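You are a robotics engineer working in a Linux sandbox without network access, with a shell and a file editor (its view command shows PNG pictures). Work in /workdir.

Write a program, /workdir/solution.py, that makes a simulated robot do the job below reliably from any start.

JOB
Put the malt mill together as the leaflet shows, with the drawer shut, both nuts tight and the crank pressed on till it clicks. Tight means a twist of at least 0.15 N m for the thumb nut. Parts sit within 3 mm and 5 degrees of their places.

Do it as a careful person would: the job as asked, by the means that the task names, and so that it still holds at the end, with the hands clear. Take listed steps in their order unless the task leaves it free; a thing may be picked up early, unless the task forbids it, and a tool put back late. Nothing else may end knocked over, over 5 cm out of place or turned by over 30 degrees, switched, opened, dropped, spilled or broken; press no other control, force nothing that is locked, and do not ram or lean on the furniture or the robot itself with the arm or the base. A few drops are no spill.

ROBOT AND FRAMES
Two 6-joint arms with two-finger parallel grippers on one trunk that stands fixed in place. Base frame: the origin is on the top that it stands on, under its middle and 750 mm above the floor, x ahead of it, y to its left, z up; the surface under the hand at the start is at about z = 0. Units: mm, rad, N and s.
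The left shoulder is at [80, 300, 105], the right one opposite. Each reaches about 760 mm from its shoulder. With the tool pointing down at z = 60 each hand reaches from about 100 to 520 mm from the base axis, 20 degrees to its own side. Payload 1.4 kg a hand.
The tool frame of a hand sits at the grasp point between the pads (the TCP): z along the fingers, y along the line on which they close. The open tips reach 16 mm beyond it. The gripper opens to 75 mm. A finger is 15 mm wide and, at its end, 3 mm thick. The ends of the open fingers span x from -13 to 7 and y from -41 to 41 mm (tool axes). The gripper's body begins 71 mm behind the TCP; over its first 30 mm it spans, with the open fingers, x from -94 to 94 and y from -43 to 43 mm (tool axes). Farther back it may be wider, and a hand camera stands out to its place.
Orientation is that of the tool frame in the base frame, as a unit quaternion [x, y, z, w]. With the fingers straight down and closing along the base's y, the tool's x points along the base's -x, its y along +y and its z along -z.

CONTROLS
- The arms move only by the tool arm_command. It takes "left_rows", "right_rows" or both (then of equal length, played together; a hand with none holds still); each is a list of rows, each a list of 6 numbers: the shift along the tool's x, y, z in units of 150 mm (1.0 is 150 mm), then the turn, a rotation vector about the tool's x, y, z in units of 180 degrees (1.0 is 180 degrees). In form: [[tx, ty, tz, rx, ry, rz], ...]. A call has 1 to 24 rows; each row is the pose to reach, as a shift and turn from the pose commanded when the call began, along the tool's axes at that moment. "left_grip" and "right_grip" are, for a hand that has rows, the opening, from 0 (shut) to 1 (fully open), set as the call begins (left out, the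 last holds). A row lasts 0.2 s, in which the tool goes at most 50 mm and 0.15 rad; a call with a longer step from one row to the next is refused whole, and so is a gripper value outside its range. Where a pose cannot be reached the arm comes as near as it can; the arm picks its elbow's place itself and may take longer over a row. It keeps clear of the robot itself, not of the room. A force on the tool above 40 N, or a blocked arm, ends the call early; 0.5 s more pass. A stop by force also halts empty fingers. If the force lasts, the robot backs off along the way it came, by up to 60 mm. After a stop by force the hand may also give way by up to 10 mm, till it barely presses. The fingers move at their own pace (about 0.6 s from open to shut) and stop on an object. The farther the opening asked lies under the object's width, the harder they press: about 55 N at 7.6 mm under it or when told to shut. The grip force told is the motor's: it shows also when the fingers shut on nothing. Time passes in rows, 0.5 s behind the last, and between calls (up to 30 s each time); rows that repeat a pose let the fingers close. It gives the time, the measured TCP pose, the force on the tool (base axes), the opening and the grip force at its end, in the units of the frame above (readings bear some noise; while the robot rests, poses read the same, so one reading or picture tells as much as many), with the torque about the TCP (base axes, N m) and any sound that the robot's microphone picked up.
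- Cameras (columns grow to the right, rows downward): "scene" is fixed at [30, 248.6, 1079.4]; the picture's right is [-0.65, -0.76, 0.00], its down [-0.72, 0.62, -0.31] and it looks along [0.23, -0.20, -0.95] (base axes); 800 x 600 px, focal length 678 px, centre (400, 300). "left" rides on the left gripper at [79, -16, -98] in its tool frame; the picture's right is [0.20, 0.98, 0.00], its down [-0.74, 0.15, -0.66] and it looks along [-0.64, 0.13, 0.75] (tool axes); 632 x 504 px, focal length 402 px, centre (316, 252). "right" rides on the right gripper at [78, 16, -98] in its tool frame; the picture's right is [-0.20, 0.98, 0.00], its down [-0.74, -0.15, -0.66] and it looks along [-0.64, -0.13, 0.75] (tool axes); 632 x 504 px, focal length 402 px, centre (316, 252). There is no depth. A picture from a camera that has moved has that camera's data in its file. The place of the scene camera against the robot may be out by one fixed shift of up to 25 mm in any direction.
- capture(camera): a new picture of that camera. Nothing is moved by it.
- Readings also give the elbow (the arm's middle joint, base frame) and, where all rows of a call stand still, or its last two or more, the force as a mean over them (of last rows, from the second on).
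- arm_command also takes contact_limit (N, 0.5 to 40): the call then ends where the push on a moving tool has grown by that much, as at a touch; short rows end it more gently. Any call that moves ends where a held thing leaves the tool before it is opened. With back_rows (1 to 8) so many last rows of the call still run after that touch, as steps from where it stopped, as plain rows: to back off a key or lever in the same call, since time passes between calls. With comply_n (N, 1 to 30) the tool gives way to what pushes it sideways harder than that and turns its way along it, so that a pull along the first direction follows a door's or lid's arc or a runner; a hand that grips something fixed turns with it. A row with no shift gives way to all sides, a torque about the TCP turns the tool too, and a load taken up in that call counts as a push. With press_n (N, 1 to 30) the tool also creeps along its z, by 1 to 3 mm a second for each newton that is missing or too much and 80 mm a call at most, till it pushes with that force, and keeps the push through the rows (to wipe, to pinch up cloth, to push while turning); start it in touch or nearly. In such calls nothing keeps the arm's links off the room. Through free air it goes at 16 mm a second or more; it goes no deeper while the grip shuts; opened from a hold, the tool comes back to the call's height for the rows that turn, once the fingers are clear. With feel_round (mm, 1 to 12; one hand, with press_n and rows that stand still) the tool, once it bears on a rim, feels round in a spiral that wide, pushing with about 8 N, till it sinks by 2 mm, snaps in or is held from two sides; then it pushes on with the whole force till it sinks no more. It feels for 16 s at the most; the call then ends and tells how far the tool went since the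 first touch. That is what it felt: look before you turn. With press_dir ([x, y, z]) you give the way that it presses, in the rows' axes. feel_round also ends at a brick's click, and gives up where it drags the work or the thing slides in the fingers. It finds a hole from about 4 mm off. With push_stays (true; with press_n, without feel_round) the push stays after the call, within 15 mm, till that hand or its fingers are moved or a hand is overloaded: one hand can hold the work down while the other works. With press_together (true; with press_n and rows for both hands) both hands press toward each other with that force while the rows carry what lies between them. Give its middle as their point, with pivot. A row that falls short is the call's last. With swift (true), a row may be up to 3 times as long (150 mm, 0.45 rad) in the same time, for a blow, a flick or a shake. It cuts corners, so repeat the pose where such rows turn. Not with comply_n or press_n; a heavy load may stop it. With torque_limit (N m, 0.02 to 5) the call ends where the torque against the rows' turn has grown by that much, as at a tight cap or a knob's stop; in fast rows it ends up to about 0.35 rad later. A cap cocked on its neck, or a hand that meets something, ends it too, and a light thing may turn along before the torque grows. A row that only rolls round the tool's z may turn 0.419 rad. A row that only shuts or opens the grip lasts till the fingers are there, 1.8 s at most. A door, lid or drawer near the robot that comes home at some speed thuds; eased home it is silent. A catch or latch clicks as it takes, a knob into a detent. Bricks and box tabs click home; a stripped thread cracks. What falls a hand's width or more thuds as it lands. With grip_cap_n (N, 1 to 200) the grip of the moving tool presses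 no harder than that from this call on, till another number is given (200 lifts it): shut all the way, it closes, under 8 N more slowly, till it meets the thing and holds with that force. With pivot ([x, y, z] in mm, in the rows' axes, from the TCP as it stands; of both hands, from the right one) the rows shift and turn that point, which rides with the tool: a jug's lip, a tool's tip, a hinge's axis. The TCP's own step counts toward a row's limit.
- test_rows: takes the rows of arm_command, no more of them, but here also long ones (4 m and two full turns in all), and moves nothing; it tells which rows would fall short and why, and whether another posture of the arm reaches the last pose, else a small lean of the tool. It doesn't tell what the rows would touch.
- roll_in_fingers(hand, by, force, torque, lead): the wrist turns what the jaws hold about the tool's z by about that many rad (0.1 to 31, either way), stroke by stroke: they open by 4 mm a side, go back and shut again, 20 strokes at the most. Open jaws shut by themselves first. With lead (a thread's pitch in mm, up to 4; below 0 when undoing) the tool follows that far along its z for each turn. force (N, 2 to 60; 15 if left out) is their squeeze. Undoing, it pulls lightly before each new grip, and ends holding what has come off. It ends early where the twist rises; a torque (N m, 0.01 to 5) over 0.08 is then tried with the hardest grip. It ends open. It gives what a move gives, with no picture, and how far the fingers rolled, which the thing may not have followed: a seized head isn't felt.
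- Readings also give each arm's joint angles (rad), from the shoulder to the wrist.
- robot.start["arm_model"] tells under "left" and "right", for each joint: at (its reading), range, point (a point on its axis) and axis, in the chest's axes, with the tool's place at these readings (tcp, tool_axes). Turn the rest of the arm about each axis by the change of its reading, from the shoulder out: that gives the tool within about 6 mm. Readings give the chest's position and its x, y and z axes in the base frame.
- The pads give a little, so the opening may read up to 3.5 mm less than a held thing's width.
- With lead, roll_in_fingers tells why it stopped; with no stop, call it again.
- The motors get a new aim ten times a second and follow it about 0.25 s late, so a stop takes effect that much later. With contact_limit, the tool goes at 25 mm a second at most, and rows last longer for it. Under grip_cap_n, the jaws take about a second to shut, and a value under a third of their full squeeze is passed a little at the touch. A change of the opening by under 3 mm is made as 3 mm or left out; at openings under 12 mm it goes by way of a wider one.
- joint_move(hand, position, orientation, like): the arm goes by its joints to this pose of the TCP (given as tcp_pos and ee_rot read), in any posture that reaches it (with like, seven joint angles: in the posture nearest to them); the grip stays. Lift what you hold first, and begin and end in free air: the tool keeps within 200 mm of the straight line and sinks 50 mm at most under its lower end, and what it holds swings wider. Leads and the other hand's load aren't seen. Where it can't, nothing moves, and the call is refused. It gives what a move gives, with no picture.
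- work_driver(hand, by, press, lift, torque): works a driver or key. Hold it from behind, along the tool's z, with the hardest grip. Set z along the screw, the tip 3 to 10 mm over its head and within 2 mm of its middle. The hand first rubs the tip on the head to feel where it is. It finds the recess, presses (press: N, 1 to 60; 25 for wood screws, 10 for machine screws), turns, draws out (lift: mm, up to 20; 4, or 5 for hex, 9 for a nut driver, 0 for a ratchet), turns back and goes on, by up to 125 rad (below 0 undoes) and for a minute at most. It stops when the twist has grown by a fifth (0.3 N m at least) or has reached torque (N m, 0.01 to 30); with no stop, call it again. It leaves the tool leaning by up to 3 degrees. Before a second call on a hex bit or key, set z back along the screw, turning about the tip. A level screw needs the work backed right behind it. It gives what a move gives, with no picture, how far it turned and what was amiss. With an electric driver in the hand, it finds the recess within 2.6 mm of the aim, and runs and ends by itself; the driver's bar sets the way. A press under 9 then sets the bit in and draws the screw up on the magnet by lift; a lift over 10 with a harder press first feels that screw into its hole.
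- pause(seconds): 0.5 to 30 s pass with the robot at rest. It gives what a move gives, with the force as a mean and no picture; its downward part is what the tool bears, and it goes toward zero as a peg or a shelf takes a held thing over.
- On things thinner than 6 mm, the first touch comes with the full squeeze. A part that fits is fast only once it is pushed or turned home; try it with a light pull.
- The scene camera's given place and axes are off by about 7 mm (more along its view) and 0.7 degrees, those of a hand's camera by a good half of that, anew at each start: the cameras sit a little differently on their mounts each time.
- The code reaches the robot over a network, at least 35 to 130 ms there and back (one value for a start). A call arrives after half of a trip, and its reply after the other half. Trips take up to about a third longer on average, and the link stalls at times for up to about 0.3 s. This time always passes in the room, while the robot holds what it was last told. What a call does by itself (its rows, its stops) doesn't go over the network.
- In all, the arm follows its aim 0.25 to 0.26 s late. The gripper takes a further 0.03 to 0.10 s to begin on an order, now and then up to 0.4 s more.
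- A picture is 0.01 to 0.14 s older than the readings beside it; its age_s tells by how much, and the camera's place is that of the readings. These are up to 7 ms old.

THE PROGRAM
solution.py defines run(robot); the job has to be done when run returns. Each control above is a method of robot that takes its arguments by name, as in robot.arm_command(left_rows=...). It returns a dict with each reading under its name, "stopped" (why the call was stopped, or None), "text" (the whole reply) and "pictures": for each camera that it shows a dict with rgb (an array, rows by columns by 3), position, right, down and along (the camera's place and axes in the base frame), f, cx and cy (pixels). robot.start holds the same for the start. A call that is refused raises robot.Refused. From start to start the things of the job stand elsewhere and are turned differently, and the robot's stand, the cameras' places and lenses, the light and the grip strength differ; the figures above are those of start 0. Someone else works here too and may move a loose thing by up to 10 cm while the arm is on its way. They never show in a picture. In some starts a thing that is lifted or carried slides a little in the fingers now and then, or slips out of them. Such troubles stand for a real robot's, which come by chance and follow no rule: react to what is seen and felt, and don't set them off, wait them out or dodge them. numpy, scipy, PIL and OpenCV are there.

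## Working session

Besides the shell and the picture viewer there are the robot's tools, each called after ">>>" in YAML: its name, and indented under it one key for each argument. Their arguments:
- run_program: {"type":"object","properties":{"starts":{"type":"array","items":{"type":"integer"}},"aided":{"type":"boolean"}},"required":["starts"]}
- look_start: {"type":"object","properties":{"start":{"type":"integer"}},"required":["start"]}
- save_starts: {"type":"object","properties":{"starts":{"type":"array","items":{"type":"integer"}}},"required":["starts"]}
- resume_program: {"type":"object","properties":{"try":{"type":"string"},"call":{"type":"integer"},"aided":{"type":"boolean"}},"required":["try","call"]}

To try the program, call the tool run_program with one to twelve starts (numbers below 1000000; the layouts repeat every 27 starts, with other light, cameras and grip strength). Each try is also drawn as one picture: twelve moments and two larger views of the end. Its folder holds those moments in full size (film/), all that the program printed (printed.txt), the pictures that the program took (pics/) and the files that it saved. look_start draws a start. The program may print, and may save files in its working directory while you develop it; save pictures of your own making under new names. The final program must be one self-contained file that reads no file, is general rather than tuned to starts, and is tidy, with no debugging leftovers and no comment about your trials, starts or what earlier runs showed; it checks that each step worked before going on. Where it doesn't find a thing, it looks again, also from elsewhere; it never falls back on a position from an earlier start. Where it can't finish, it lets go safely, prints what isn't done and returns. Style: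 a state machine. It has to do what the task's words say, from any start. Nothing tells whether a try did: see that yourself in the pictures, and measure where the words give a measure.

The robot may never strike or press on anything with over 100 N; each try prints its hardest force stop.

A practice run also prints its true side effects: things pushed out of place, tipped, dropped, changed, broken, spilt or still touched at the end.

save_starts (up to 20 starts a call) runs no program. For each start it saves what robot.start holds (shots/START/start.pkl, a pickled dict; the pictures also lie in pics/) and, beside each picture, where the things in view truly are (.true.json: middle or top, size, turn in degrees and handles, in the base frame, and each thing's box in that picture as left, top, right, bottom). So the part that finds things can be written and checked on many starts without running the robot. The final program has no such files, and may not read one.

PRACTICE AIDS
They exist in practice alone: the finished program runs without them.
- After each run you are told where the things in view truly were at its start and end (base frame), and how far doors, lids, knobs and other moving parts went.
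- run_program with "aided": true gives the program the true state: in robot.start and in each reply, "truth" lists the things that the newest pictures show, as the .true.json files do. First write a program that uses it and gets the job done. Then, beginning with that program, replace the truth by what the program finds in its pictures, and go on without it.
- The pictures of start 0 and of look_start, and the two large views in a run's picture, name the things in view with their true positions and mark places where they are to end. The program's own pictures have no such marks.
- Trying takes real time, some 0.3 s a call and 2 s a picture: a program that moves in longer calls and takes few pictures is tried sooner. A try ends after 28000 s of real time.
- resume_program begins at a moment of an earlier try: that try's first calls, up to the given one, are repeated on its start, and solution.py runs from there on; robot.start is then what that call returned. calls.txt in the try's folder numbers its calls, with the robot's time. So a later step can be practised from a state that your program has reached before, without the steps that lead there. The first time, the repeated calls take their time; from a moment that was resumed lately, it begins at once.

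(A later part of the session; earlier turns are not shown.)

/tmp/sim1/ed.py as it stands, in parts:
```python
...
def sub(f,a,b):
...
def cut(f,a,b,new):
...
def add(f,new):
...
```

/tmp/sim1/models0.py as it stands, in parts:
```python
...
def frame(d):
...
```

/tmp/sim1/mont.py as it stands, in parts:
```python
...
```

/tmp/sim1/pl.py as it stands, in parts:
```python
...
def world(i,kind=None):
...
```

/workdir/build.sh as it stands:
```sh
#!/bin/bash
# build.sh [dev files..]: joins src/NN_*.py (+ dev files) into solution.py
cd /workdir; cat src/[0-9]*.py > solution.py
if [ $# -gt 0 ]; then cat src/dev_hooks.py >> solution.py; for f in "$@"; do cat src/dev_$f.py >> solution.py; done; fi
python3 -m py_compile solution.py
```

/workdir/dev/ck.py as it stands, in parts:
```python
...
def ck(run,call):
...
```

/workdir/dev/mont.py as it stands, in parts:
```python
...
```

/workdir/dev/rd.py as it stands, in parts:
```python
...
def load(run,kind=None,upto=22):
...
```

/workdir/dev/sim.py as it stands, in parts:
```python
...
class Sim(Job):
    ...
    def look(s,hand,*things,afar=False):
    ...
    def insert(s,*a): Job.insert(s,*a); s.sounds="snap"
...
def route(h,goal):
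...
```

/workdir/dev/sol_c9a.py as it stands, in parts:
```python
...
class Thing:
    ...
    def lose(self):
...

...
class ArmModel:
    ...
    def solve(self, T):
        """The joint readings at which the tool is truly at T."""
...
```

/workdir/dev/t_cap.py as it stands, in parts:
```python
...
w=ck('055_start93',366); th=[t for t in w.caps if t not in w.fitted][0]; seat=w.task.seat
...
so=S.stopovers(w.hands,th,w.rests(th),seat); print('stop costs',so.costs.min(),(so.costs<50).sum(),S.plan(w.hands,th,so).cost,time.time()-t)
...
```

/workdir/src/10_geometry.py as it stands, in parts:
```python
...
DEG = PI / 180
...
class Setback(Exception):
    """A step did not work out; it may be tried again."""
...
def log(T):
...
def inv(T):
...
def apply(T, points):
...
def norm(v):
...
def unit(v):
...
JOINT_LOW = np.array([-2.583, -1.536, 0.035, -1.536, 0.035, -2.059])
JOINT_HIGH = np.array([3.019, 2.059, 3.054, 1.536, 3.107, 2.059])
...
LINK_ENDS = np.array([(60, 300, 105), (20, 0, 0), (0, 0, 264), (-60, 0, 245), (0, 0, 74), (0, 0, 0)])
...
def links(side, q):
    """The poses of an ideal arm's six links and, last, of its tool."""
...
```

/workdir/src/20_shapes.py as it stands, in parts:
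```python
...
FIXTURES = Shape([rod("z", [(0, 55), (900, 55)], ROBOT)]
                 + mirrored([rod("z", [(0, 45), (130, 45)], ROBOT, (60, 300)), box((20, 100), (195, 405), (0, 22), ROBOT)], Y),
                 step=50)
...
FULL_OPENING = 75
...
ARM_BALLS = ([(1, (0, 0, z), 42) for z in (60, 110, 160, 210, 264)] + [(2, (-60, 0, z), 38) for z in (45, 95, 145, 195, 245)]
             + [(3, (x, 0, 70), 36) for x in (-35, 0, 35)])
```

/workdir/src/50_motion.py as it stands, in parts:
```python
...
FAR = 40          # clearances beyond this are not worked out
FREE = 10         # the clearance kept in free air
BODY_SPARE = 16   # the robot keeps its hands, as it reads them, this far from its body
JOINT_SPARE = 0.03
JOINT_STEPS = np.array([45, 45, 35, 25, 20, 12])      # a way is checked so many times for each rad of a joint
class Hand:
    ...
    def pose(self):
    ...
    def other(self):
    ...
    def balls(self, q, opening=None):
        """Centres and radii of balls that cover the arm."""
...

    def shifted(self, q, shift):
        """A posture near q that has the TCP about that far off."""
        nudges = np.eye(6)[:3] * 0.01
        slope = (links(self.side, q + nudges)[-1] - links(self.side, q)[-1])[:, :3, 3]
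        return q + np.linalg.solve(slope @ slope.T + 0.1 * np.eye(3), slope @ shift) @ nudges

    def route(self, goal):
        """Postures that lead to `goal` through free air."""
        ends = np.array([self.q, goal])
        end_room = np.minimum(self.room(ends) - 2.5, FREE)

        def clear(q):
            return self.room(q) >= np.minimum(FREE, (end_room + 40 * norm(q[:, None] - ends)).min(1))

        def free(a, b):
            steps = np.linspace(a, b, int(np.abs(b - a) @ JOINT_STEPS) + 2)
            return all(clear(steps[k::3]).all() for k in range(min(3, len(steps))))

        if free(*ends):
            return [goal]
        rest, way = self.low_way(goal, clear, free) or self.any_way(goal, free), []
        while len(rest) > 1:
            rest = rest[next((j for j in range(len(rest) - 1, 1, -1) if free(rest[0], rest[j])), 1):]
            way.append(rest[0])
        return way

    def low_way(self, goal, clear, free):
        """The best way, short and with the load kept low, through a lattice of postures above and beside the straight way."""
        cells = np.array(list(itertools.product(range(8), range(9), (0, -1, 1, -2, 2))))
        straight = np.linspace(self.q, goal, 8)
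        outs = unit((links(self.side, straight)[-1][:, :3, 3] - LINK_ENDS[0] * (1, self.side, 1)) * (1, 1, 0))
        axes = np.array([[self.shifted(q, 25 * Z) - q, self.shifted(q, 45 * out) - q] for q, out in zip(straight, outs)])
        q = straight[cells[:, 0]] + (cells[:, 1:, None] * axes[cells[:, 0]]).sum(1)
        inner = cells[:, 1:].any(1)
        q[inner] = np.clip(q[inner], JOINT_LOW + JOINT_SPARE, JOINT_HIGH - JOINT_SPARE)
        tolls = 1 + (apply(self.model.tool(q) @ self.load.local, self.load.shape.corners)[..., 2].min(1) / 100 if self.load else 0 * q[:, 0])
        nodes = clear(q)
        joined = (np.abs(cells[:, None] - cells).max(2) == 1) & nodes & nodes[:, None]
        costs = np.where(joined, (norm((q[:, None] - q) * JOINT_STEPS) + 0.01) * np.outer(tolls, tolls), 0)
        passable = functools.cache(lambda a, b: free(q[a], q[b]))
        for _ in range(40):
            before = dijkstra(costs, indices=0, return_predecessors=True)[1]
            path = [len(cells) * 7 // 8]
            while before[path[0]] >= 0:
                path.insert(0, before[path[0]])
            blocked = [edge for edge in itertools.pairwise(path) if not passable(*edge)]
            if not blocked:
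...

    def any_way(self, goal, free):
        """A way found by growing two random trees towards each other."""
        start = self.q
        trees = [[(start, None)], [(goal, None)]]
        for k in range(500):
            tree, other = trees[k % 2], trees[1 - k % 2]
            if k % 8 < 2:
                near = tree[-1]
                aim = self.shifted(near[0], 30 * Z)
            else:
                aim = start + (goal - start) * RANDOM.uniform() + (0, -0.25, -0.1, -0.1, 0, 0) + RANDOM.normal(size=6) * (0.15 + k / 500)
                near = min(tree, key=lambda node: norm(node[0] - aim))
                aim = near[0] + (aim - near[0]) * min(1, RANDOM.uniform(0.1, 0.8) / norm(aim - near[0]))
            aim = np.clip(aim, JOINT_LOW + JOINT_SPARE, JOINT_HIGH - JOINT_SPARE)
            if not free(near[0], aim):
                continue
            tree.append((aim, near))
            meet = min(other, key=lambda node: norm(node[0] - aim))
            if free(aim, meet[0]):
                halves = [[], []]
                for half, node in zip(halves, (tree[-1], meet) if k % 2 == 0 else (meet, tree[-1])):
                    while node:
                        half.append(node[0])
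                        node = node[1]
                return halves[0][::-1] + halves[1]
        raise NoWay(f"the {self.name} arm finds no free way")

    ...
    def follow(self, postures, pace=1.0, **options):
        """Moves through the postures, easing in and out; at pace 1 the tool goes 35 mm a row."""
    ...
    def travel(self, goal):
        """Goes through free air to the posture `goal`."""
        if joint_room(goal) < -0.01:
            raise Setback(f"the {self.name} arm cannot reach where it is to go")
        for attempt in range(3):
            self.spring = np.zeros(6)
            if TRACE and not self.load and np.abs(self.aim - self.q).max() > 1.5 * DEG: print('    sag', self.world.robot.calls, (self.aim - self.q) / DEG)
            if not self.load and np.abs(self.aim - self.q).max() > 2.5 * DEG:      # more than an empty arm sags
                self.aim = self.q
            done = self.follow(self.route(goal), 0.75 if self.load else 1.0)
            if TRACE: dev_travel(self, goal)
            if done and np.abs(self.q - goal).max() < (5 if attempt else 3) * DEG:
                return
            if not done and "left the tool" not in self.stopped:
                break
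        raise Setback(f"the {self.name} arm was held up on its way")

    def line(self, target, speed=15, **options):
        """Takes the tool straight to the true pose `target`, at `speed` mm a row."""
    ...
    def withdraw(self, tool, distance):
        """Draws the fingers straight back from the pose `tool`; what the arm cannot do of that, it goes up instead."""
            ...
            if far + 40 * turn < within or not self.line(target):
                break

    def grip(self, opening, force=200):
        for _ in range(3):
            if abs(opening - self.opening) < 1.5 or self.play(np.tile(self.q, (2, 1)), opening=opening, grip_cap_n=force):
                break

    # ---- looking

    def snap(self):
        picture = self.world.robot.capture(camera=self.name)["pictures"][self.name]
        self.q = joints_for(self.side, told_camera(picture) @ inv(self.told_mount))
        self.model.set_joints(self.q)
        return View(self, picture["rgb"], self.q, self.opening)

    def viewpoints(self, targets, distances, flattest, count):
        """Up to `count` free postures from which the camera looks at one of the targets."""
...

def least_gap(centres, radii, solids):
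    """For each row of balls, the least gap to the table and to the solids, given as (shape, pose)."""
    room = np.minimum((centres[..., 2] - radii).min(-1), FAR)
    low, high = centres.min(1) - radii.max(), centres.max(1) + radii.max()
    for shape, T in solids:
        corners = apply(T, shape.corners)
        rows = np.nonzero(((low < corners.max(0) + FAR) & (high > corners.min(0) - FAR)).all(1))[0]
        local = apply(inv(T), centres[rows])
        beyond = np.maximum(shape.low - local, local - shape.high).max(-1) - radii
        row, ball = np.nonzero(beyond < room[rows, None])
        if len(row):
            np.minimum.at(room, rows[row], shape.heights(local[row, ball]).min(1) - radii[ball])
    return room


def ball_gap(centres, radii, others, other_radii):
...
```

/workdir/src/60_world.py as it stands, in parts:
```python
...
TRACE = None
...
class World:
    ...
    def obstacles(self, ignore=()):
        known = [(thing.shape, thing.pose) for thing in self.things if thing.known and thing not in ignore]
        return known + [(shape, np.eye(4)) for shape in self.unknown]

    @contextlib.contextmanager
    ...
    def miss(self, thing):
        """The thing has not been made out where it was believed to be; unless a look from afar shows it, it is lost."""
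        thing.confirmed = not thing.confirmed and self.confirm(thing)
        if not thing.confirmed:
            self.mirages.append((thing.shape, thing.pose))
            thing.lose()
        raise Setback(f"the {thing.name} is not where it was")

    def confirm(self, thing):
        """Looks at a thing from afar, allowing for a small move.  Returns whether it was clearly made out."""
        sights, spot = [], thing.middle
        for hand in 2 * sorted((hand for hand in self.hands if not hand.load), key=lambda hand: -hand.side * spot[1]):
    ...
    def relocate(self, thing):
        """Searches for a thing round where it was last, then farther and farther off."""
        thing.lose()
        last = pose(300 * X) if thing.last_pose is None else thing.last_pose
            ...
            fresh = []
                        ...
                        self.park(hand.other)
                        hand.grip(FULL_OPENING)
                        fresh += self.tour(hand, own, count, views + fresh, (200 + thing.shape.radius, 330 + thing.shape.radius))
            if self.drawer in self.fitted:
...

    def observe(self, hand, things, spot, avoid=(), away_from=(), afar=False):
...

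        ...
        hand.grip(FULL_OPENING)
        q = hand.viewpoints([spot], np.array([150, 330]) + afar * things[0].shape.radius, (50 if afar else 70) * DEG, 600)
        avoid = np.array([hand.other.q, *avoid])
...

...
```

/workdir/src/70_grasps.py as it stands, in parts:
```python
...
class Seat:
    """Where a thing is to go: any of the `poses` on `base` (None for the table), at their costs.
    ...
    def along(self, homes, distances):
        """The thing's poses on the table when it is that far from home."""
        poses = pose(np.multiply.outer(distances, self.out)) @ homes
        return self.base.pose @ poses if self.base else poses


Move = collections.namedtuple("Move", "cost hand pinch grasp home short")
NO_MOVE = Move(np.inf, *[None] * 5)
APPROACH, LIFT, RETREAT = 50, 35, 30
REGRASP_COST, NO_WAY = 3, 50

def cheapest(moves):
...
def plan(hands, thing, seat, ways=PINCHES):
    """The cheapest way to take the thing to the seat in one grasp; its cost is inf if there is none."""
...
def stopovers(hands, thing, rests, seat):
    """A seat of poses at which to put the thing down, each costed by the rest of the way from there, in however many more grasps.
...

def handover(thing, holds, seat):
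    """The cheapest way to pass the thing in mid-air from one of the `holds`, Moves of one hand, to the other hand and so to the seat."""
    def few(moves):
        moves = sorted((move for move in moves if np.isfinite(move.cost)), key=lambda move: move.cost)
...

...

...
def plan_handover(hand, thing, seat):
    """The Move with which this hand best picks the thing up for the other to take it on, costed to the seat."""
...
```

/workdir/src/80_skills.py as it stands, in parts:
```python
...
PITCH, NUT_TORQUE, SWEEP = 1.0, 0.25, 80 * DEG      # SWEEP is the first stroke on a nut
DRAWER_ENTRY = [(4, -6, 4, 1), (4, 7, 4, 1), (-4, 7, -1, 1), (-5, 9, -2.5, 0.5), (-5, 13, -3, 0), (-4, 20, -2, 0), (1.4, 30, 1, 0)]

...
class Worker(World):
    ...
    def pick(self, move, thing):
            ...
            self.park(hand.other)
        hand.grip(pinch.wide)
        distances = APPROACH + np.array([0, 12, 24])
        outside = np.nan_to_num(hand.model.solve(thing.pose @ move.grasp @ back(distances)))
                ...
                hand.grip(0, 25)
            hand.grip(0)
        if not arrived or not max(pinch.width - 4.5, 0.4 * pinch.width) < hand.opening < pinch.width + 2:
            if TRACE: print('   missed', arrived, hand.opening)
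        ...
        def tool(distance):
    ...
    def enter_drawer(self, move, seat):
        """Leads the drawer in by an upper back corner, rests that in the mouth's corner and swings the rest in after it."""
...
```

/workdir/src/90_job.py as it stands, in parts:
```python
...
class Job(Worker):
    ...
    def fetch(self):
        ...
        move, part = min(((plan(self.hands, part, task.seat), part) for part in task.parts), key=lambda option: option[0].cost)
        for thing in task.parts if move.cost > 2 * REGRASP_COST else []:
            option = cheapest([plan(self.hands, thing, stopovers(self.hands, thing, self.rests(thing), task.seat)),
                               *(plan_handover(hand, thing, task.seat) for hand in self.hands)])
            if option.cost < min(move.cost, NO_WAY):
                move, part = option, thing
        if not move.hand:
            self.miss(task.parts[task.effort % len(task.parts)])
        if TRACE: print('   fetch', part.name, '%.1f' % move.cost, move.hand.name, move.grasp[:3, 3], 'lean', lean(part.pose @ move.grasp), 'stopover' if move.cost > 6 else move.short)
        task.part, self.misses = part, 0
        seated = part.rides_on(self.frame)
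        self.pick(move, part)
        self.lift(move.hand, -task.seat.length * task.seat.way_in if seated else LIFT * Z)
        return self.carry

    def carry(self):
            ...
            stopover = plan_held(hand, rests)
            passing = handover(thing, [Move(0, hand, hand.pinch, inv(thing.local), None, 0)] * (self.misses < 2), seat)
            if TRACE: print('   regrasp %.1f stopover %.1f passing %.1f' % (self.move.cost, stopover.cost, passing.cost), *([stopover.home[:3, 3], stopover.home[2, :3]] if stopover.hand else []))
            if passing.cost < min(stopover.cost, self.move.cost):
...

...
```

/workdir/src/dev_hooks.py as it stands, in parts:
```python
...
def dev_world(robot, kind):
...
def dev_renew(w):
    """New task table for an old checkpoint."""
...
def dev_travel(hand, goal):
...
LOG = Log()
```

```bash
cd /workdir/dev; grep -n "extra\|\.room(\|unknown\|load_clearance" ../src/[0-9]*.py ../src/dev_*.py sim.py | grep -v "self.room\b\[" | cut -c1-170; cat ed.py; cat sim.py | head -120
```

```text
../src/50_motion.py:56:    def clearance(self, q, opening=None, ignore=(), extra=()):
../src/50_motion.py:59:        solids = self.world.obstacles(ignore=[*ignore, self.load]) + list(extra)
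../src/50_motion.py:72:    def load_clearance(self, q, ignore=()):
../src/50_motion.py:82:        return np.minimum(self.clearance(q), self.load_clearance(q))
../src/50_motion.py:93:        end_room = np.minimum(self.room(ends) - 2.5, FREE)
../src/50_motion.py:96:            return self.room(q) >= np.minimum(FREE, (end_room + 40 * norm(q[:, None] - ends)).min(1))
../src/50_motion.py:208:        extra = int(np.abs(springs[0] - self.spring).max() / 0.03)
../src/50_motion.py:209:        return self.play(np.vstack([np.tile(now, (extra, 1)), q]), np.vstack([np.linspace(self.spring, springs[0], extra + 1)[1:], springs]))
../src/50_motion.py:282:        return q[self.room(q) > FREE + 8] if len(q) else q
../src/60_world.py:36:        self.explored, self.sounds, self.mirages, self.unknown = False, "", [], []
../src/60_world.py:61:        return known + [(shape, np.eye(4)) for shape in self.unknown]
../src/60_world.py:66:        self.unknown = [space]
../src/60_world.py:70:            self.unknown = []
../src/75_floor.py:26:        return functools.reduce(np.minimum, (self.room(apply(poses, point)) for point in np.stack(grid, -1).reshape(-1, 3)))
../src/80_skills.py:234:        room = Floor(self.obstacles([thing]), over_boards=True).room(spots) - reach
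../src/dev_hooks.py:19:                extra = {a: b for a, b in r.items() if a not in s.start and not any(w in a for w in ('joints allow', 'mean force', 'stops so far', 
../src/dev_hooks.py:20:                if r['stopped'] or extra: print('  !', s.calls, str(r['stopped'])[:150], str(extra)[:260])
import os
def _p(f): return '/workdir/src/'+os.path.basename(f)
def sub(f,a,b):
    f=_p(f); s=open(f).read(); assert s.count(a)==1,(f,a[:60],s.count(a)); open(f,'w').write(s.replace(a,b))
def cut(f,a,b,new):
    f=_p(f); s=open(f).read(); assert s.count(a)==1,(f,a[:60],s.count(a)); i=s.index(a); j=len(s) if b is None else s.index(b,i+1); open(f,'w').write(s[:i]+new+s[j:])
def add(f,new):
    open(_p(f),'a').write(new)
M='50_motion.py'; W='60_world.py'; G='70_grasps.py'; K='80_skills.py'; J='90_job.py'; V='40_vision.py'; B='30_belief.py'; S='20_shapes.py'; H='dev_hooks.py'
from pl import *
import solution as S, traceback
S.TRACE=None if '-q' in sys.argv else (lambda *a:0); S.VERBOSE=False; S.dev_state=lambda w:None
class Sim(Job):
    def survey(s): pass
    def relocate(s,t):
        if not t.known: t.put(pose((300,-200,8+7.5)),spread(.3,.003))
    def look(s,hand,*things,afar=False):
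        for t in things: s.belief.P[t.at]=0; s.belief.P[:,t.at]=0
        s.belief.P*=0; return list(things)
    def twist(s,h,ax,a,p=1.3): Job.twist(s,h,ax,a,p); s.nut=1; return h.load is None
    def screw(s,n,h): s.want=None; m,_=s.best_stroke(n,s.frame.pose@h); s.want=(m.hand,21); Job.screw(s,n,h); n.local=h; s.want=None
    def insert(s,*a): Job.insert(s,*a); s.sounds="snap"
    def hear(s,r):
        for h in s.hands:
            for want in (getattr(s,"want",None),getattr(s,"held",None) if h.load else None):
                if r[h.name+"_gripper_width"]==0 and want and want[0] is h: h.opening=want[1]
        return Job.hear(s,r)
    def pick(s,move,thing):
        s.held=s.__dict__.get("want") if move.hand.other.load else None; s.want=None; move.hand.grip(move.pinch.wide); s.want=(move.hand,move.pinch.width); Job.pick(s,move,thing)
    def start_nut(s,m,seat): s.guide(m.hand,seat.along(m.home,m.short)@inv(m.hand.load.local),-Z); Job.twist(s,m.hand,s.frame.pose@m.home,SWEEP,.8)
    def push(s,*a,**k): s.want=None; print("   push",a[0].name); return Job.push(s,*a,**k)
    def hang_crank(s):
        if not s.swings: s.crank.local=s.crank.local@about(X,6*DEG)
        return Job.hang_crank(s)
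    def guide(s,hand,goal,way,*a,**k):
        hand.line(goal if k.get('give')!=2.5 and 'most' not in k else pose(-4*way)@goal); return 0
    
_route=Hand.route; _any=Hand.any_way
def route(h,goal):
    t0=time.time(); way=_route(h,goal)
    if h.load:
        q=np.vstack([np.linspace(a,b,12) for a,b in itertools.pairwise([h.q,*way])]); T=h.model.tool(q)@h.load.local; z=apply(T,h.load.shape.corners)[...,2].min(1)
        print('    carry',h.load.name,len(way),'z %.0f %.0f %.0f'%(z[0],z.max(),z[-1]),'len %.0f/%.0f'%(norm(np.diff(T[:,:3,3],axis=0)).sum(),norm((T[0]-T[-1])[:3,3])),'%.1fs'%(time.time()-t0))
    return way
def anyw(h,*a): print('    RRT',h.load and h.load.name); return _any(h,*a)
Hand.route=route; Hand.any_way=anyw
if __name__=='__main__':
  S.FRAME_FRICTION=0
  for i in eval(sys.argv[1]):
    print('== layout',i); w=world(i,Sim); t0=time.time()
    for h in w.hands: w.robot.T[h.name]=links(h.side,PARKED)[-1]; w.robot.r[h.name+'_joint angles']=np.insert(PARKED,2,0); w.robot.r[h.name+'_tcp_pos']=w.robot.T[h.name][:3,3]; w.robot.r[h.name+'_contact_force']=w.robot.r[h.name+'_ft_torque']=[0,0,0]; h.model.errors[:]=0
    for h in w.hands: h.take_readings(w.robot.r); h.aim=h.q
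    try: w.run()
    except Exception: print(traceback.format_exc()[-900:])
    print('   %.0f s'%(time.time()-t0),flush=True)
```

```bash
cd /workdir/dev; cat > e113.py <<'E'
from ed import *
sub(M,"FREE = 10         # the clearance kept in free air\n","FREE = 10         # the least clearance in free air\nROOMY = 32        # the clearance kept where it can be had, as the soft joints stray from their way\n")
cut(M,"    def clearance(self, q, opening=None, ignore=(), extra=()):","    def shifted(self",'''    def gaps(self, q, opening=None, ignore=()):
        """For each of the postures q, the arm's least gaps to the things, to unexplored space and to the robot."""
        centres, radii = self.balls(q, opening)
        outer, upper = slice(0, -len(ARM_BALLS)), slice(-len(ARM_BALLS), 5 - len(ARM_BALLS))
        big = radii > 8
        as_read = apply(pose(1000 * Z) @ links(self.side, q)[-1] @ inv(self.model.tool(q)), centres[:, outer])
        robot = np.minimum(least_gap(as_read, radii[outer] + BODY_SPARE, [(FIXTURES, pose(1000 * Z))]),
                           ball_gap(centres[:, outer][:, big[outer]], radii[outer][big[outer]], centres[:, upper], radii[upper]))
        if self.other not in ignore:
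            theirs, their_radii = self.other.balls(self.other.q[None])
            mine, those = big | (np.arange(len(radii)) % 7 == 0), (their_radii > 8) | (np.arange(len(their_radii)) % 7 == 0)
            robot = np.minimum(robot, ball_gap(centres[:, mine], radii[mine], theirs[:, those], their_radii[those]) - 25)
        things = least_gap(centres, radii, self.world.obstacles([*ignore, self.load]))
        return np.stack([things, least_gap(centres, radii, self.world.unknown), robot], -1)

    def clearance(self, q, opening=None, ignore=()):
        return self.gaps(q, opening, ignore).min(-1)

    def room(self, q):
        """The gaps in free air: these count the load too, and keep the wrist in front of the shoulder."""
        gaps, chain = self.gaps(q), links(self.side, q)
        gaps[:, 2] = np.minimum(gaps[:, 2], (inv(chain[0]) @ chain[4])[:, 0, 3] - 30)
        if self.load:
            points = apply(self.model.tool(q) @ self.load.local, self.load.shape.skin)
            theirs, radii = self.other.balls(self.other.q[None])
            solids = self.world.obstacles([self.load]) + [(FIXTURES, np.eye(4))]
            gaps[:, 0] = np.minimum(gaps[:, 0], least_gap(points, np.zeros(points.shape[1]), solids))
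            gaps[:, 2] = np.minimum(gaps[:, 2], ball_gap(points[:, ::9], 0, theirs[:, radii > 8], radii[radii > 8]))
        return gaps

''')
cut(M,"    def route(self, goal):","    def any_way(self",'''    def route(self, goal):
        """Postures that lead to `goal` through free air, by a short way that keeps well clear of things and the load low."""
        ends = np.array([self.q, goal])
        end_room = np.minimum(self.room(ends) - 2.5, FREE)

        def tolls(q):
            room = self.room(q)
            need = np.minimum(FREE, (end_room + 40 * norm(q[:, None] - ends)[..., None]).min(1))
            tight = np.maximum(ROOMY - room[:, :2].min(1), 0) / (ROOMY - FREE)
            height = apply(self.model.tool(q) @ self.load.local, self.load.shape.corners)[..., 2].min(1) if self.load else 0
            return np.where((room >= need).all(1), (1 + height / 100) ** 2 * (1 + 10 * tight ** 2), np.inf)

        def effort(a, b, most=np.inf):
            """What the straight way from a to b costs; inf if it is barred or costs more than `most`."""
            steps, total = np.linspace(a, b, int(np.abs(b - a) @ JOINT_STEPS) + 2), 0
            batches = min(3, len(steps) // 15 + 1)
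            for k in range(batches):
                total += tolls(steps[k::batches]).sum() * stride(a, b) / len(steps)
                if total >= most * min(1, 1.3 * (k + 1) / batches):
                    return np.inf
            return total

        if effort(*ends, stride(*ends) + 8) < np.inf:
            return [goal]
        nodes = self.low_way(goal, tolls, effort) or self.any_way(goal, lambda a, b: effort(a, b) < np.inf)
        spent, way = np.cumsum([0, *(effort(a, b) for a, b in itertools.pairwise(nodes))]), [0]
        while way[-1] < len(nodes) - 1:
            k = way[-1]
            way.append(next((j for j in range(len(nodes) - 1, k + 1, -1) if effort(nodes[k], nodes[j], spent[j] - spent[k] + 3) < np.inf), k + 1))
        return [nodes[k] for k in way[1:]]

    def low_way(self, goal, tolls, effort):
        """The cheapest way through a lattice of postures above and beside the straight way, if there is one."""
        cells = np.array(list(itertools.product(range(8), range(9), (0, -1, 1, -2, 2))))
        straight = np.linspace(self.q, goal, 8)
        outs = unit((links(self.side, straight)[-1][:, :3, 3] - LINK_ENDS[0] * (1, self.side, 1)) * (1, 1, 0))
        axes = np.array([[self.shifted(q, 25 * Z) - q, self.shifted(q, 45 * out) - q] for q, out in zip(straight, outs)])
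        q = straight[cells[:, 0]] + (cells[:, 1:, None] * axes[cells[:, 0]]).sum(1)
        inner = cells[:, 1:].any(1)
        q[inner] = np.clip(q[inner], JOINT_LOW + JOINT_SPARE, JOINT_HIGH - JOINT_SPARE)
        toll = tolls(q)
        costs = (stride(q[:, None], q) + 0.01) * np.add.outer(toll, toll) / 2
        costs[(np.abs(cells[:, None] - cells).max(2) != 1) | np.isinf(costs)] = 0
        tried, best = functools.cache(lambda a, b: effort(q[a], q[b]) + 0.01), (np.inf, None)
        for _ in range(40):
            hopes, before = dijkstra(costs, indices=0, return_predecessors=True)
            path = [len(cells) * 7 // 8]
            if best[0] <= 1.1 * hopes[path[0]]:
                break
            while path[0]:
                path.insert(0, before[path[0]])
            efforts = np.array([tried(*edge) for edge in itertools.pairwise(path)])
            costs[path[:-1], path[1:]] = np.where(np.isinf(efforts), 0, efforts)
            best = min(best, (efforts.sum(), list(q[path])), key=lambda option: option[0])
        return best[1]

''')
cut(M,"        for attempt in range(3):\n            self.spring = np.zeros(6)\n","        raise Setback(f\"the {self.name} arm was held up",'''        for attempt in range(3):
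            for posture in self.route(goal):      # one by one, or the lagging arm would cut the corners
                self.spring = np.zeros(6)
                if not self.load and np.abs(self.aim - self.q).max() > 2.5 * DEG:      # more than an empty arm sags
                    self.aim = self.q
                done = self.follow([posture], 0.75 if self.load else 1.0)
                if TRACE: dev_travel(self, posture)
                if not done:
                    break
            if done and np.abs(self.q - goal).max() < (5 if attempt else 3) * DEG:
                return
            if not done and "left the tool" not in self.stopped:
                break
''')
sub(M,"    # ---- looking\n",'''    def ready(self, opening):
        """Sets the empty fingers' opening, first drawing them back from anything that they would meet."""
        for _ in range(4):
            gaps = [self.gaps(self.q[None], width)[0, 0] for width in np.linspace(self.opening, opening, 6)]
            if min(gaps) > min(4, gaps[0] - 0.5):
                break
            self.withdraw(self.pose, 15)
        self.grip(opening)

    # ---- looking
''')
sub(M,"return q[self.room(q) > FREE + 8] if len(q) else q","return q[(self.room(q) > np.array([12, 8, 8]) + FREE).all(1)] if len(q) else q")
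sub(M,"def least_gap(centres",'''def stride(a, b):
    """How far apart two postures are."""
    return norm((b - a) * JOINT_STEPS)


def least_gap(centres''')
sub(W,'''        known = [(thing.shape, thing.pose) for thing in self.things if thing.known and thing not in ignore]
        return known + [(shape, np.eye(4)) for shape in self.unknown]
''','''        return [(thing.shape, thing.pose) for thing in self.things if thing.known and thing not in ignore]
''')
sub(W,"self.unknown = [space]","self.unknown = [(space, np.eye(4))]")
sub(W,"                        hand.grip(FULL_OPENING)\n","                        hand.ready(FULL_OPENING)\n")
sub(W,"        hand.grip(FULL_OPENING)\n        q = hand.viewpoints","        hand.ready(FULL_OPENING)\n        q = hand.viewpoints")
sub(K,"        hand.grip(pinch.wide)\n        distances","        hand.ready(pinch.wide)\n        distances")
sub(K,"        hand.grip(0)\n        hand.travel","        hand.ready(0)\n        hand.travel")
sub(K,"        hand.grip(move.pinch.wide)\n        hand.travel","        hand.ready(move.pinch.wide)\n        hand.travel")
E
python3 e113.py; cd ..; grep -n "solids(" src/[0-9]*.py | wc -l; ./build.sh 0; cd dev; export OMP_NUM_THREADS=1 OPENBLAS_NUM_THREADS=1; cat > t_h2.py <<'E'
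from t_h import *
E
time python3 t_h.py 2>&1 | cut -c1-260
```

```text
14
4 [361.8 148.7 142. ] [array([353., 153., 218.]), array([324., 334., 217.]), array([229., 491., 116.]), array([229., 492.,  92.])]
  min 20.4 at 1/120 ball [  6.3  17.5 -10.    0. ] at [351. 165. 151.] by step [21, 23, 25, 31, 35, 48, 49, 49, 50, 50, 49, 27, 32, 43, 50, 51, 53, 51, 48, 43]
4 [361.9 187.1 175.5] [array([361., 188., 201.]), array([325., 351., 210.]), array([229., 491., 117.]), array([229., 492.,  92.])]
  min 15.6 at 4/120 ball [-5.  10.6 16.   0. ] at [373. 198. 167.] by step [16, 17, 20, 24, 27, 31, 34, 37, 39, 41, 42, 25, 37, 43, 51, 51, 53, 51, 48, 43]
[ 57.4  18.5  80.1  71.3 114.7  61.3] [294.9  -6.5 136.3] 25.9
  min 31.0 at 0/1 ball [  6.2  34.6 -45.    0. ] at [264.  23. 174.] by step [31]
3 [array([293.,  -4., 188.]), array([254.,  83., 198.]), array([167., 214., 104.])]
  min 25.4 at 63/90 ball [ -5.  -14.7  16.    0. ] at [248.  86. 177.] by step [32, 31, 32, 36, 37, 40, 43, 45, 44, 38, 30, 26, 28, 29, 30, 30, 30, 36, 42, 45, 49, 43, 34]
real	0m3.217s
user	0m3.088s
sys	0m0.116s
```

```bash
cd /workdir/dev; cat > e114.py <<'E'
from ed import *
sub(G,'''def handover(thing, holds, seat):
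    """The cheapest way to pass the thing in mid-air from one of the `holds`, Moves of one hand, to the other hand and so to the seat."""
''','''def handover(thing, holds, seat):
    """The cheapest way to pass the thing in mid-air from one of the `holds`, Moves of one hand, to the other hand and so to the seat."""
''')
sub(G,'''        return self.base.pose @ poses if self.base else poses
''','''        return self.base.pose @ poses if self.base else poses

    def thinned(self):
        """The same with only some of the cheapest poses."""
        rows = np.argsort(self.costs)[:120:3]
        return Seat(self.base, self.poses[rows], self.length * self.out, self.shorts, self.costs[rows])
''')
cut(J,"        for thing in task.parts if move.cost > 2 * REGRASP_COST else []:","        if TRACE: print('   fetch'",'''        for thing in task.parts if move.cost > 2 * REGRASP_COST else []:
            rests = stopovers(self.hands, thing, self.rests(thing), task.seat)
            option = plan(self.hands, thing, rests)
            for goal in (task.seat, rests.thinned()):
                if goal is task.seat or option.cost > NO_WAY:
                    option = cheapest([option, *(plan_handover(hand, thing, goal) for hand in self.hands)])
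            if option.cost < min(move.cost, NO_WAY):
                move, part = option, thing
        if not move.hand:
            part = task.parts[task.effort % len(task.parts)]
            if not self.confirm(part):
                self.forget(part)
            raise Setback(f"no way is found to take the {part.name} to its place")
''')
sub(J,'''            passing = handover(thing, [Move(0, hand, hand.pinch, inv(thing.local), None, 0)] * (self.misses < 2), seat)
''','''            holds = [Move(0, hand, hand.pinch, inv(thing.local), None, 0)] * (self.misses < 2)
            passing = handover(thing, holds, seat)
            if min(self.move.cost, stopover.cost, passing.cost) > NO_WAY:
                passing = handover(thing, holds, rests.thinned())
''')
sub(W,'''        if not thing.confirmed:
            self.mirages.append((thing.shape, thing.pose))
            thing.lose()
        raise Setback(f"the {thing.name} is not where it was")
''','''        if not thing.confirmed:
            self.forget(thing)
        raise Setback(f"the {thing.name} is not where it was")

    def forget(self, thing):
        self.mirages.append((thing.shape, thing.pose))
        thing.lose()
''')
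E
python3 e114.py; cd ..; ./build.sh 0; cd dev; export OMP_NUM_THREADS=1 OPENBLAS_NUM_THREADS=1; cat >> t_cap.py <<'E'
import resource
for k in range(3):
    m=S.plan_handover(w.hands[1],th,so.thinned()); print('thinned',m.cost,m.hand and m.grasp[:3,3],time.time()-t, resource.getrusage(0).ru_maxrss//1000)
E
timeout 500 python3 t_cap.py | tail -7
```

```text
direct inf 0.14509987831115723
stop costs 4.532203191379335 168 54.78163835017469 6.265549182891846
hand left inf 6.278059482574463
hand right inf 9.360504150390625
thinned 10.890116647565149 [  0. -30.  -7.] 19.16778063774109 343
thinned 10.834567041108578 [  0. -30.  -7.] 29.020540952682495 343
thinned 10.903926982824947 [  0. -30.  -7.] 39.70589542388916 343
```

```bash
cd /workdir; sed -n '34,58p' runs/055_start93/log.txt | cut -c1-200; echo; grep -n "CK fetch the drawer" runs/055_start105/log.txt; awk '/CK fetch the drawer/{f=1} /CK stand_frame the drive/{f=0} f' runs/055_start105/log.txt | cut -c1-200 | head -60
```

```text
== CK fetch the drawer call 85 t 178 real 283
   fetch drawer 1.5 left [ 14.2 -54.2  46.9] lean 15 55.0
    sag 86 [ 0.3 -0.1  0.   2.   0.8  0. ]
    see 101 r frame q 0.00 a 0 slack 3.9 [-0.  0.  0.  0.  0.  0.] BAD
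    see 101 r drawer q 0.00 a 0 slack 4.0 [0. 0. 0. 0. 0. 0.] BAD
== CK feed the drawer call 107 t 205 real 322
      left 47.6 [ 1.  -0.  -4.1 -5.8 -0.2  0.2] F [-7. -6.  3.]
      left 47.0 [ 1.4 -0.  -3.6 -7.9 -0.7  0.2] F [-13.  -1.   6.]
      left 46.7 [ 1.4 -0.  -2.7 -9.8 -0.9  0.3] F [-14.  -1.   8.]
    see 121 l drawer q 0.45 a 157 slack 7.8 [-2.5  0.3  2.   0.7  2.2  0.4] 
the drawer: the drawer does not go in
    see 125 r frame q 0.00 a 0 slack 5.0 [0. 0. 0. 0. 0. 0.] BAD
    see 125 r drawer q 0.00 a 0 slack 5.6 [0. 0. 0. 0. 0. 0.] BAD
== CK feed the drawer call 131 t 237 real 373
      left 20.4 [-1.1 -0.   1.8  0.1 -0.   0.2] F [ 1. -3.  1.]
      left 10.4 [-0.1 -0.   2.4  0.1 -0.4  0.2] F [ 0.  0. -0.]
      left 1.4 [ 0.3 -0.   2.6  0.3 -0.5  0.1] F [-2.  3. -2.]
    see 144 r frame q 0.00 a 0 slack 5.0 [0. 0. 0. 0. 0. 0.] BAD
    see 144 r drawer q 0.00 a 0 slack 5.9 [0. 0. 0. 0. 0. 0.] BAD
== CK fasten the drawer call 145 t 259 real 403
    see 149 r frame q 0.41 a 119 slack 4.3 [ 2.6  2.6  1.2 -0.   0.  -0.1] 
    see 149 r drawer q 0.55 a 315 slack 3.6 [ 0.5  0.2 -2.3  2.2  0.3 -0.5] 
    see 173 l frame q 0.00 a 0 slack 4.1 [0. 0. 0. 0. 0. 0.] BAD
    see 173 l drawer q 0.00 a 0 slack 4.3 [-0.  0.  0.  0.  0.  0.] BAD
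   check 2 2 [ 0.3 -0.9  0.8 -0.2  0.  -0. ]

31:== CK fetch the drawer call 85 t 172 real 298
54:== CK fetch the drawer call 156 t 279 real 448
== CK fetch the drawer call 85 t 172 real 298
   fetch drawer 1.4 left [-15.8 -54.2  46.9] lean 15 55.0
    see 89 l hopper board q 0.38 a 77 slack 4.0 [ 1.   1.6 -1.2  0.1 -0.1 -0.2] 
    see 101 r frame q 0.18 a 143 slack 3.3 [ 1.4 -0.2  0.4  0.4 -0.1 -0.3] BAD
    see 101 r drawer q 0.56 a 200 slack 3.9 [ 1.2  2.4  0.8 -0.5 -0.7 -0.6] 
    see 103 r drawer q 0.55 a 223 slack 1.8 [ 1.9 -1.7 -0.2 -0.  -0.4 -0.2] 
== CK feed the drawer call 109 t 208 real 346
      left 47.7 [-2.   0.  -3.7 -6.2  0.1  0.7] F [-9.  0.  5.]
      left 47.3 [-2.5  0.  -3.2 -7.9 -0.1  0.7] F [-12.   2.   8.]
      left 46.6 [ -2.6   0.   -2.2 -10.   -0.3   0.7] F [-16.   1.  10.]
the drawer: the drawer does not go in
    see 126 r frame q 0.00 a 0 slack 3.5 [-0. -0.  0.  0.  0.  0.] BAD
    see 126 r drawer q 0.00 a 0 slack 3.9 [0. 0. 0. 0. 0. 0.] BAD
    see 127 l frame q 0.27 a 45 slack 2.2 [-0.2  0.5  0.9  0.1 -0.1  0.1] BAD
== CK feed the drawer call 132 t 243 real 399
      left 47.3 [-1.9  0.  -3.  -6.   0.2  0.7] F [-8. -2.  4.]
      left 47.1 [-2.5  0.  -2.7 -8.  -0.1  0.8] F [-12.   3.   6.]
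      left 46.7 [-2.9  0.  -2.  -9.9 -0.1  0.8] F [-13.  -2.  12.]
the drawer: the drawer does not go in
   regrasp inf stopover 4.7 passing inf [179.5 -38.1   0. ] [0. 0. 1.]
    travel off 145 left 9 mm 3.2 [-0.1  0.6 -0.5  2.3 -1.5  0.9] [ 66.8   8.3 105.9  66.4  73.3 -98.6]
    see 146 l drawer q 0.37 a 186 slack 0.6 [-0.1 -0.  -0.1 -0.   0.1  0. ] 
      left 2.9 off [-1.  0.  0.] 0.3 lag [ 0.4 -0.5 -5.4] F [ 3.  0. 17.]
== CK fetch the drawer call 156 t 279 real 448
   fetch drawer 1.3 right [-15.  -54.2  47. ] lean 0 55.0
    see 161 r hopper board q 0.48 a 138 slack 3.4 [ 2.6 -0.7 -0.7 -0.2 -0.   0.2] 
    see 171 r frame q 0.36 a 13 slack 2.5 [-0.3 -0.5 -0.9 -0.1 -0.  -0. ] 
    see 174 l frame q 0.00 a 0 slack 4.3 [0. 0. 0. 0. 0. 0.] BAD
    see 174 l drawer q 0.00 a 0 slack 4.4 [0. 0. 0. 0. 0. 0.] BAD
== CK feed the drawer call 179 t 314 real 482
      left 22.7 [ 0.9  0.   0.1 -0.8 -0.1 -0.3] F [-2. -2. -0.]
      left 11.4 [ 1.1  0.   0.1 -0.7 -0.2 -0.3] F [-2. -2. -1.]
      left 1.3 [ 0.5  0.  -0.1 -0.7 -0.1 -0.2] F [-2. -1. -2.]
    see 189 l frame q 0.00 a 0 slack 4.3 [ 0. -0.  0.  0.  0.  0.] BAD
    see 189 l drawer q 0.00 a 0 slack 5.1 [0. 0. 0. 0. 0. 0.] BAD
== CK fasten the drawer call 190 t 332 real 507
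    see 193 r drawer q 0.48 a 153 slack 2.9 [-0.8  0.1  0.2  3.4  0.3 -0.1] 
    see 195 r drawer q 0.34 a 263 slack 1.2 [-0.1 -0.3  0.3  0.2 -0.1 -0. ] 
    see 214 r drawer q 0.40 a 215 slack 3.9 [ 0.  -1.2  3.4  1.9  0.  -0.4] 
    see 215 l frame q 0.00 a 0 slack 4.3 [0. 0. 0. 0. 0. 0.] BAD
    see 215 l drawer q 0.00 a 0 slack 4.4 [ 0. -0.  0.  0.  0.  0.] BAD
    see 218 r drawer q 0.38 a 186 slack 1.3 [-0.5  1.2  0.  -0.  -0.   0.1] 
    see 227 r frame q 0.43 a 271 slack 2.3 [-2.5 -0.6  0.8  0.2  0.   0.4] 
    see 230 l drawer q 0.37 a 113 slack 1.0 [-0.1 -0.2 -0.3 -0.4  0.1 -0. ] 
   check 5 5 [-0.7  0.   2.6  1.3  0.1 -0.1]
== CK fasten the drawer call 231 t 405 real 578
    see 235 r drawer q 0.51 a 92 slack 12.3 [-2.4  1.4 -3.2 -1.4  0.4  0.8] 
    see 247 l frame q 0.00 a 0 slack 6.1 [0. 0. 0. 0. 0. 0.] BAD
    see 247 l drawer q 0.00 a 0 slack 6.9 [0. 0. 0. 0. 0. 0.] BAD
    see 250 r drawer q 0.40 a 116 slack 2.0 [ 0.4 -1.5  0.2  0.  -0.   0. ] 
   check 2 2 [-1.3 -0.2 -0.3 -0.2  0.3  0.1]
```

```bash
cd /workdir; for r in runs/054_* runs/055_*; do echo $r; awk '/CK feed the drawer/{f=1} /CK fasten the drawer/{f=0} f' $r/log.txt | grep "left\|does not" | cut -c1-130; grep "fetch drawer" $r/log.txt; done
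```

```text
runs/054_start102
      left 21.5 [-0.2 -0.  -0.2 -0.7  0.2  0.7] F [-0. -3.  3.]
      left 11.9 [-0.1 -0.   0.1 -0.6  0.   0.5] F [-2.  3. -1.]
      left 0.4 [-0.1 -0.   0.5 -0.5 -0.2  0.6] F [-1.  2. -1.]
   fetch drawer 1.3 left [-15.4 -54.2  47. ] lean 7 55.0
runs/054_start90
      left 22.1 [-1.6  0.   0.8 -0.7  0.2  0.4] F [0. 1. 1.]
      left 11.5 [-1.6  0.   1.2 -0.6  0.3  0.4] F [ 2. -3.  1.]
      left 1.0 [-0.5  0.   0.8 -0.5  0.2  0.2] F [ 4. -2.  2.]
   fetch drawer 1.4 left [ 15.8 -54.2  46.9] lean 15 55.0
runs/054_start94
      left 20.5 [ 0.2 -0.   0.2  0.1  0.2  0.1] F [-0. -3.  1.]
      left 9.0 [-0.2 -0.   0.6  0.1 -0.1  0. ] F [-2.  1. -1.]
      left 0.8 [-0.6 -0.   0.1 -0.  -0.   0.3] F [-4. -1.  4.]
   fetch drawer 1.4 left [-16.1 -54.2  46.8] lean 23 55.0
runs/054_start97
      left 21.4 [-0.8 -0.   0.5 -0.2 -0.4  0.2] F [-3.  0.  2.]
      left 9.9 [-0.6 -0.   0.1 -0.1 -0.1  0.1] F [-3.  2. -0.]
      left 0.1 [-0.8  0.   0.6  0.  -0.1  0. ] F [-2.  2. -2.]
   fetch drawer 1.1 left [-15.8 -54.2  46.9] lean 15 55.0
runs/054_start98
      left 22.9 [-0.8  0.  -0.1 -0.8  0.6  0.3] F [-2. -1. -1.]
      left 11.0 [-0.6  0.   0.3 -0.5  0.5  0. ] F [-3. -1. -2.]
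      left 1.5 [-0.9  0.   0.1 -0.5  0.6  0.2] F [-0. -1. -2.]
   fetch drawer 1.7 right [-13.9 -54.2  46.8] lean 22 55.0
runs/055_start103
      left 20.2 [-1.  -0.   0.4 -0.4  0.1  0.7] F [-0. -2. -1.]
      left 11.2 [-1.7 -0.   0.3 -0.3  0.1  0.6] F [-1.  1. -1.]
      left 0.2 [-1.6  0.   0.1 -0.1  0.1  0.7] F [-2.  0.  1.]
   fetch drawer 1.9 left [-67.7 -21.8  43.4] lean 37 55.0
runs/055_start105
      left 47.7 [-2.   0.  -3.7 -6.2  0.1  0.7] F [-9.  0.  5.]
      left 47.3 [-2.5  0.  -3.2 -7.9 -0.1  0.7] F [-12.   2.   8.]
      left 46.6 [ -2.6   0.   -2.2 -10.   -0.3   0.7] F [-16.   1.  10.]
the drawer: the drawer does not go in
      left 47.3 [-1.9  0.  -3.  -6.   0.2  0.7] F [-8. -2.  4.]
      left 47.1 [-2.5  0.  -2.7 -8.  -0.1  0.8] F [-12.   3.   6.]
      left 46.7 [-2.9  0.  -2.  -9.9 -0.1  0.8] F [-13.  -2.  12.]
the drawer: the drawer does not go in
    travel off 145 left 9 mm 3.2 [-0.1  0.6 -0.5  2.3 -1.5  0.9] [ 66.8   8.3 105.9  66.4  73.3 -98.6]
      left 2.9 off [-1.  0.  0.] 0.3 lag [ 0.4 -0.5 -5.4] F [ 3.  0. 17.]
      left 22.7 [ 0.9  0.   0.1 -0.8 -0.1 -0.3] F [-2. -2. -0.]
      left 11.4 [ 1.1  0.   0.1 -0.7 -0.2 -0.3] F [-2. -2. -1.]
      left 1.3 [ 0.5  0.  -0.1 -0.7 -0.1 -0.2] F [-2. -1. -2.]
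   fetch drawer 1.4 left [-15.8 -54.2  46.9] lean 15 55.0
   fetch drawer 1.3 right [-15.  -54.2  47. ] lean 0 55.0
runs/055_start106
      left 21.5 [ 1.4 -0.   1.5 -0.2 -0.3 -0. ] F [-1. -3.  4.]
      left 12.6 [ 0.6 -0.   1.3 -0.4 -0.3  0.2] F [-2. -2.  3.]
      left 4.0 [ 0.5  0.   1.  -0.6 -0.2  0.1] F [-2. -2.  5.]
   fetch drawer 1.3 left [-15.  -54.2  47. ] lean 0 55.0
   fetch drawer 1.3 left [ 14.6 -54.2  47. ] lean 7 55.0
runs/055_start107
      left 23.5 [-0.8 -0.   1.5 -0.8  0.2 -0.2] F [ 2. -2.  0.]
      left 13.2 [ 0.6 -0.   0.9 -0.6  0.2 -0. ] F [ 2. -2. -0.]
      left 2.4 [ 0.3 -0.   0.7 -0.4 -0.  -0. ] F [ 2. -2.  0.]
   fetch drawer 1.8 left [ 15.  -54.2  47. ] lean 0 55.0
runs/055_start93
      left 47.6 [ 1.  -0.  -4.1 -5.8 -0.2  0.2] F [-7. -6.  3.]
      left 47.0 [ 1.4 -0.  -3.6 -7.9 -0.7  0.2] F [-13.  -1.   6.]
      left 46.7 [ 1.4 -0.  -2.7 -9.8 -0.9  0.3] F [-14.  -1.   8.]
the drawer: the drawer does not go in
      left 20.4 [-1.1 -0.   1.8  0.1 -0.   0.2] F [ 1. -3.  1.]
      left 10.4 [-0.1 -0.   2.4  0.1 -0.4  0.2] F [ 0.  0. -0.]
      left 1.4 [ 0.3 -0.   2.6  0.3 -0.5  0.1] F [-2.  3. -2.]
   fetch drawer 1.5 left [ 14.2 -54.2  46.9] lean 15 55.0
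```

```bash
cd /workdir; cat src/dev_a.py src/dev_d.py; cd dev; export OMP_NUM_THREADS=1 OPENBLAS_NUM_THREADS=1; cat > t_ob.py <<'E'
from cs import *
import time
for run,call in (('055_start93',107),('055_start105',109),('055_start105',179)):
    w=ck(run,call); w.unknown=[]; h=w.holder; o=h.other; seat=w.task.seat; move=w.move
    spot=seat.along(move.home,seat.length)[:3,3]
    print(run,h.name,'frame',w.frame.pose[:2,3],np.degrees(log(w.frame.pose)[5]).round(),'spot',spot,'other q',o.q/DEG)
    for dist,fl in (((150,330),70),((200,450),70),((250,520),75)):
        t=time.time(); q=o.viewpoints([spot],np.array(dist),fl*DEG,600); n=len(q)
        avoid=np.array([h.q,h.model.solve(seat.along(move.home,move.short)@inv(h.load.local))])
        theirs,radii=h.balls(avoid); theirs,radii=theirs[:,radii>8].reshape(1,-1,3),np.tile(radii[radii>8],2)
        if n:
            mine,r=o.balls(q); q=q[S.ball_gap(mine[:,::3],r[::3],theirs,radii)>50]
        print('  ',dist,n,len(q),'%.1fs'%(time.time()-t))
E
python3 t_ob.py
```

```text
def run(robot):
    w = Job(robot); out = []
    for k in range(700):
        h = w.hands[k % 2]; T0 = h.told_pose
        while True:
            a, r = RANDOM.uniform(-100, 100) * DEG, RANDOM.uniform(70, 230) if k % 8 < 6 else RANDOM.uniform(230, 420)
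            p = np.r_[60 + r * np.cos(a), 300 * h.side + r * np.sin(a), RANDOM.uniform(10, 220 if k % 4 < 2 else 60)]
            T = pose(p) @ about(Z, RANDOM.uniform(0, 6.3)) @ about(Y, RANDOM.uniform(0, 50) * DEG) @ about(Z, RANDOM.uniform(0, 6.3)) @ about(Y, PI)
            q = np.linspace(h.q, joints_for(h.side, T), 25)[1:]
            if np.isfinite(q).all() and joint_room(q).min() > .03 and (h.clearance(q[-1:], 40, [h.other])[0] < 20): break
        rows = log(inv(T0) @ links(h.side, q)[-1]) / np.repeat([150, PI], 3)
        try: r = robot.test_rows(**{h.name + '_rows': rows.tolist()})
        except robot.Refused as e: print('refused', e); continue
        out.append((h.side, q, r['text']))
        if k < 4: print(r['text'][:500])
    pickle.dump(out, open('rows.pkl', 'wb'))
def run(robot):
    w, resumed = dev_world(robot, Job); dev_renew(w)
    for t in w.tasks: t.effort = 0
    play = Hand.play
    def spy(h, p, *a, **k):
        r = play(h, p, *a, **k); T = inv(w.F0) @ h.pose
        if T[2, 3] < 100: print('  ', w.robot.calls, len(p), 'in frame', T[:3, 3], 'z', T[:3, 2].round(2) * 10, 'F', h.force.round(), h.torque, '%.1f' % h.opening, 'lag', h.lag)
        if T[2, 3] < 100 and h.load: w.look(h.other) if 0 else w.robot.capture(camera=h.name); w.n += 1
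        if w.n == 3: raise SystemError
        return r
    Hand.play = spy; w.F0 = w.frame.pose; w.n = 0
    try: w.run()
    except SystemError: pass
055_start93 left frame [341.9 -54.7] -82.0 spot [211.5 -72.7   8. ] other q [-16.  -26.8  83.6  70.6  88.9  -1.5]
   (150, 330) 0 0 0.3s
   (200, 450) 0 0 0.3s
   (250, 520) 1 1 0.2s
055_start105 left frame [ 363.3 -102.9] -98.0 spot [233.  -83.8   8. ] other q [-32.    4.7 143.3  80.6  27.6  41. ]
   (150, 330) 3 0 0.2s
   (200, 450) 9 1 0.2s
   (250, 520) 6 2 0.2s
055_start105 right frame [ 364.3 -103.2] -98.0 spot [234.  -84.3   8.1] other q [-14.5 -25.4  82.4  72.   90.2  -0.8]
   (150, 330) 0 0 0.2s
   (200, 450) 27 24 0.2s
   (250, 520) 35 27 0.2s
```

```bash
cd /workdir/dev; cat > e115.py <<'E'
from ed import *
sub(K,"DRAWER_ENTRY = [(4, -6, 4, 1), (4, 7, 4, 1), (-4, 7, -1, 1), (-5, 9, -2.5, 0.5), (-5, 13, -3, 0), (-4, 20, -2, 0), (1.4, 30, 1, 0)]",
"DRAWER_ENTRY = [(6, -6, 6, 1), (6, 7, 6, 1), (-6, 7, -5, 1), (-8, 9, -6.5, 0.5), (-8, 13, -6.5, 0), (-5, 20, -4, 0), (1.4, 30, 1, 0)]")
sub(W,"q = hand.viewpoints([spot], np.array([150, 330]) + afar * things[0].shape.radius, (50 if afar else 70) * DEG, 600)",
"q = hand.viewpoints([spot], np.array([150, 430]) + afar * things[0].shape.radius, (50 if afar else 70) * DEG, 800)")
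E
python3 e115.py; cat > ../src/dev_e.py <<'E'
def run(robot):
    w, resumed = dev_world(robot, Job); dev_renew(w); w.unknown = []
    sys.stdout = LOG
    try: w.enter_drawer(w.move, w.task.seat); print('the entry worked')
    except Setback as e: print('the entry failed', e)
    h = w.move.hand
    for eye in (h, h.other): print('the look', [t.name for t in w.look(eye, w.frame, w.drawer)])
E
cd ..; ./build.sh e
```

```text
(no output)
```

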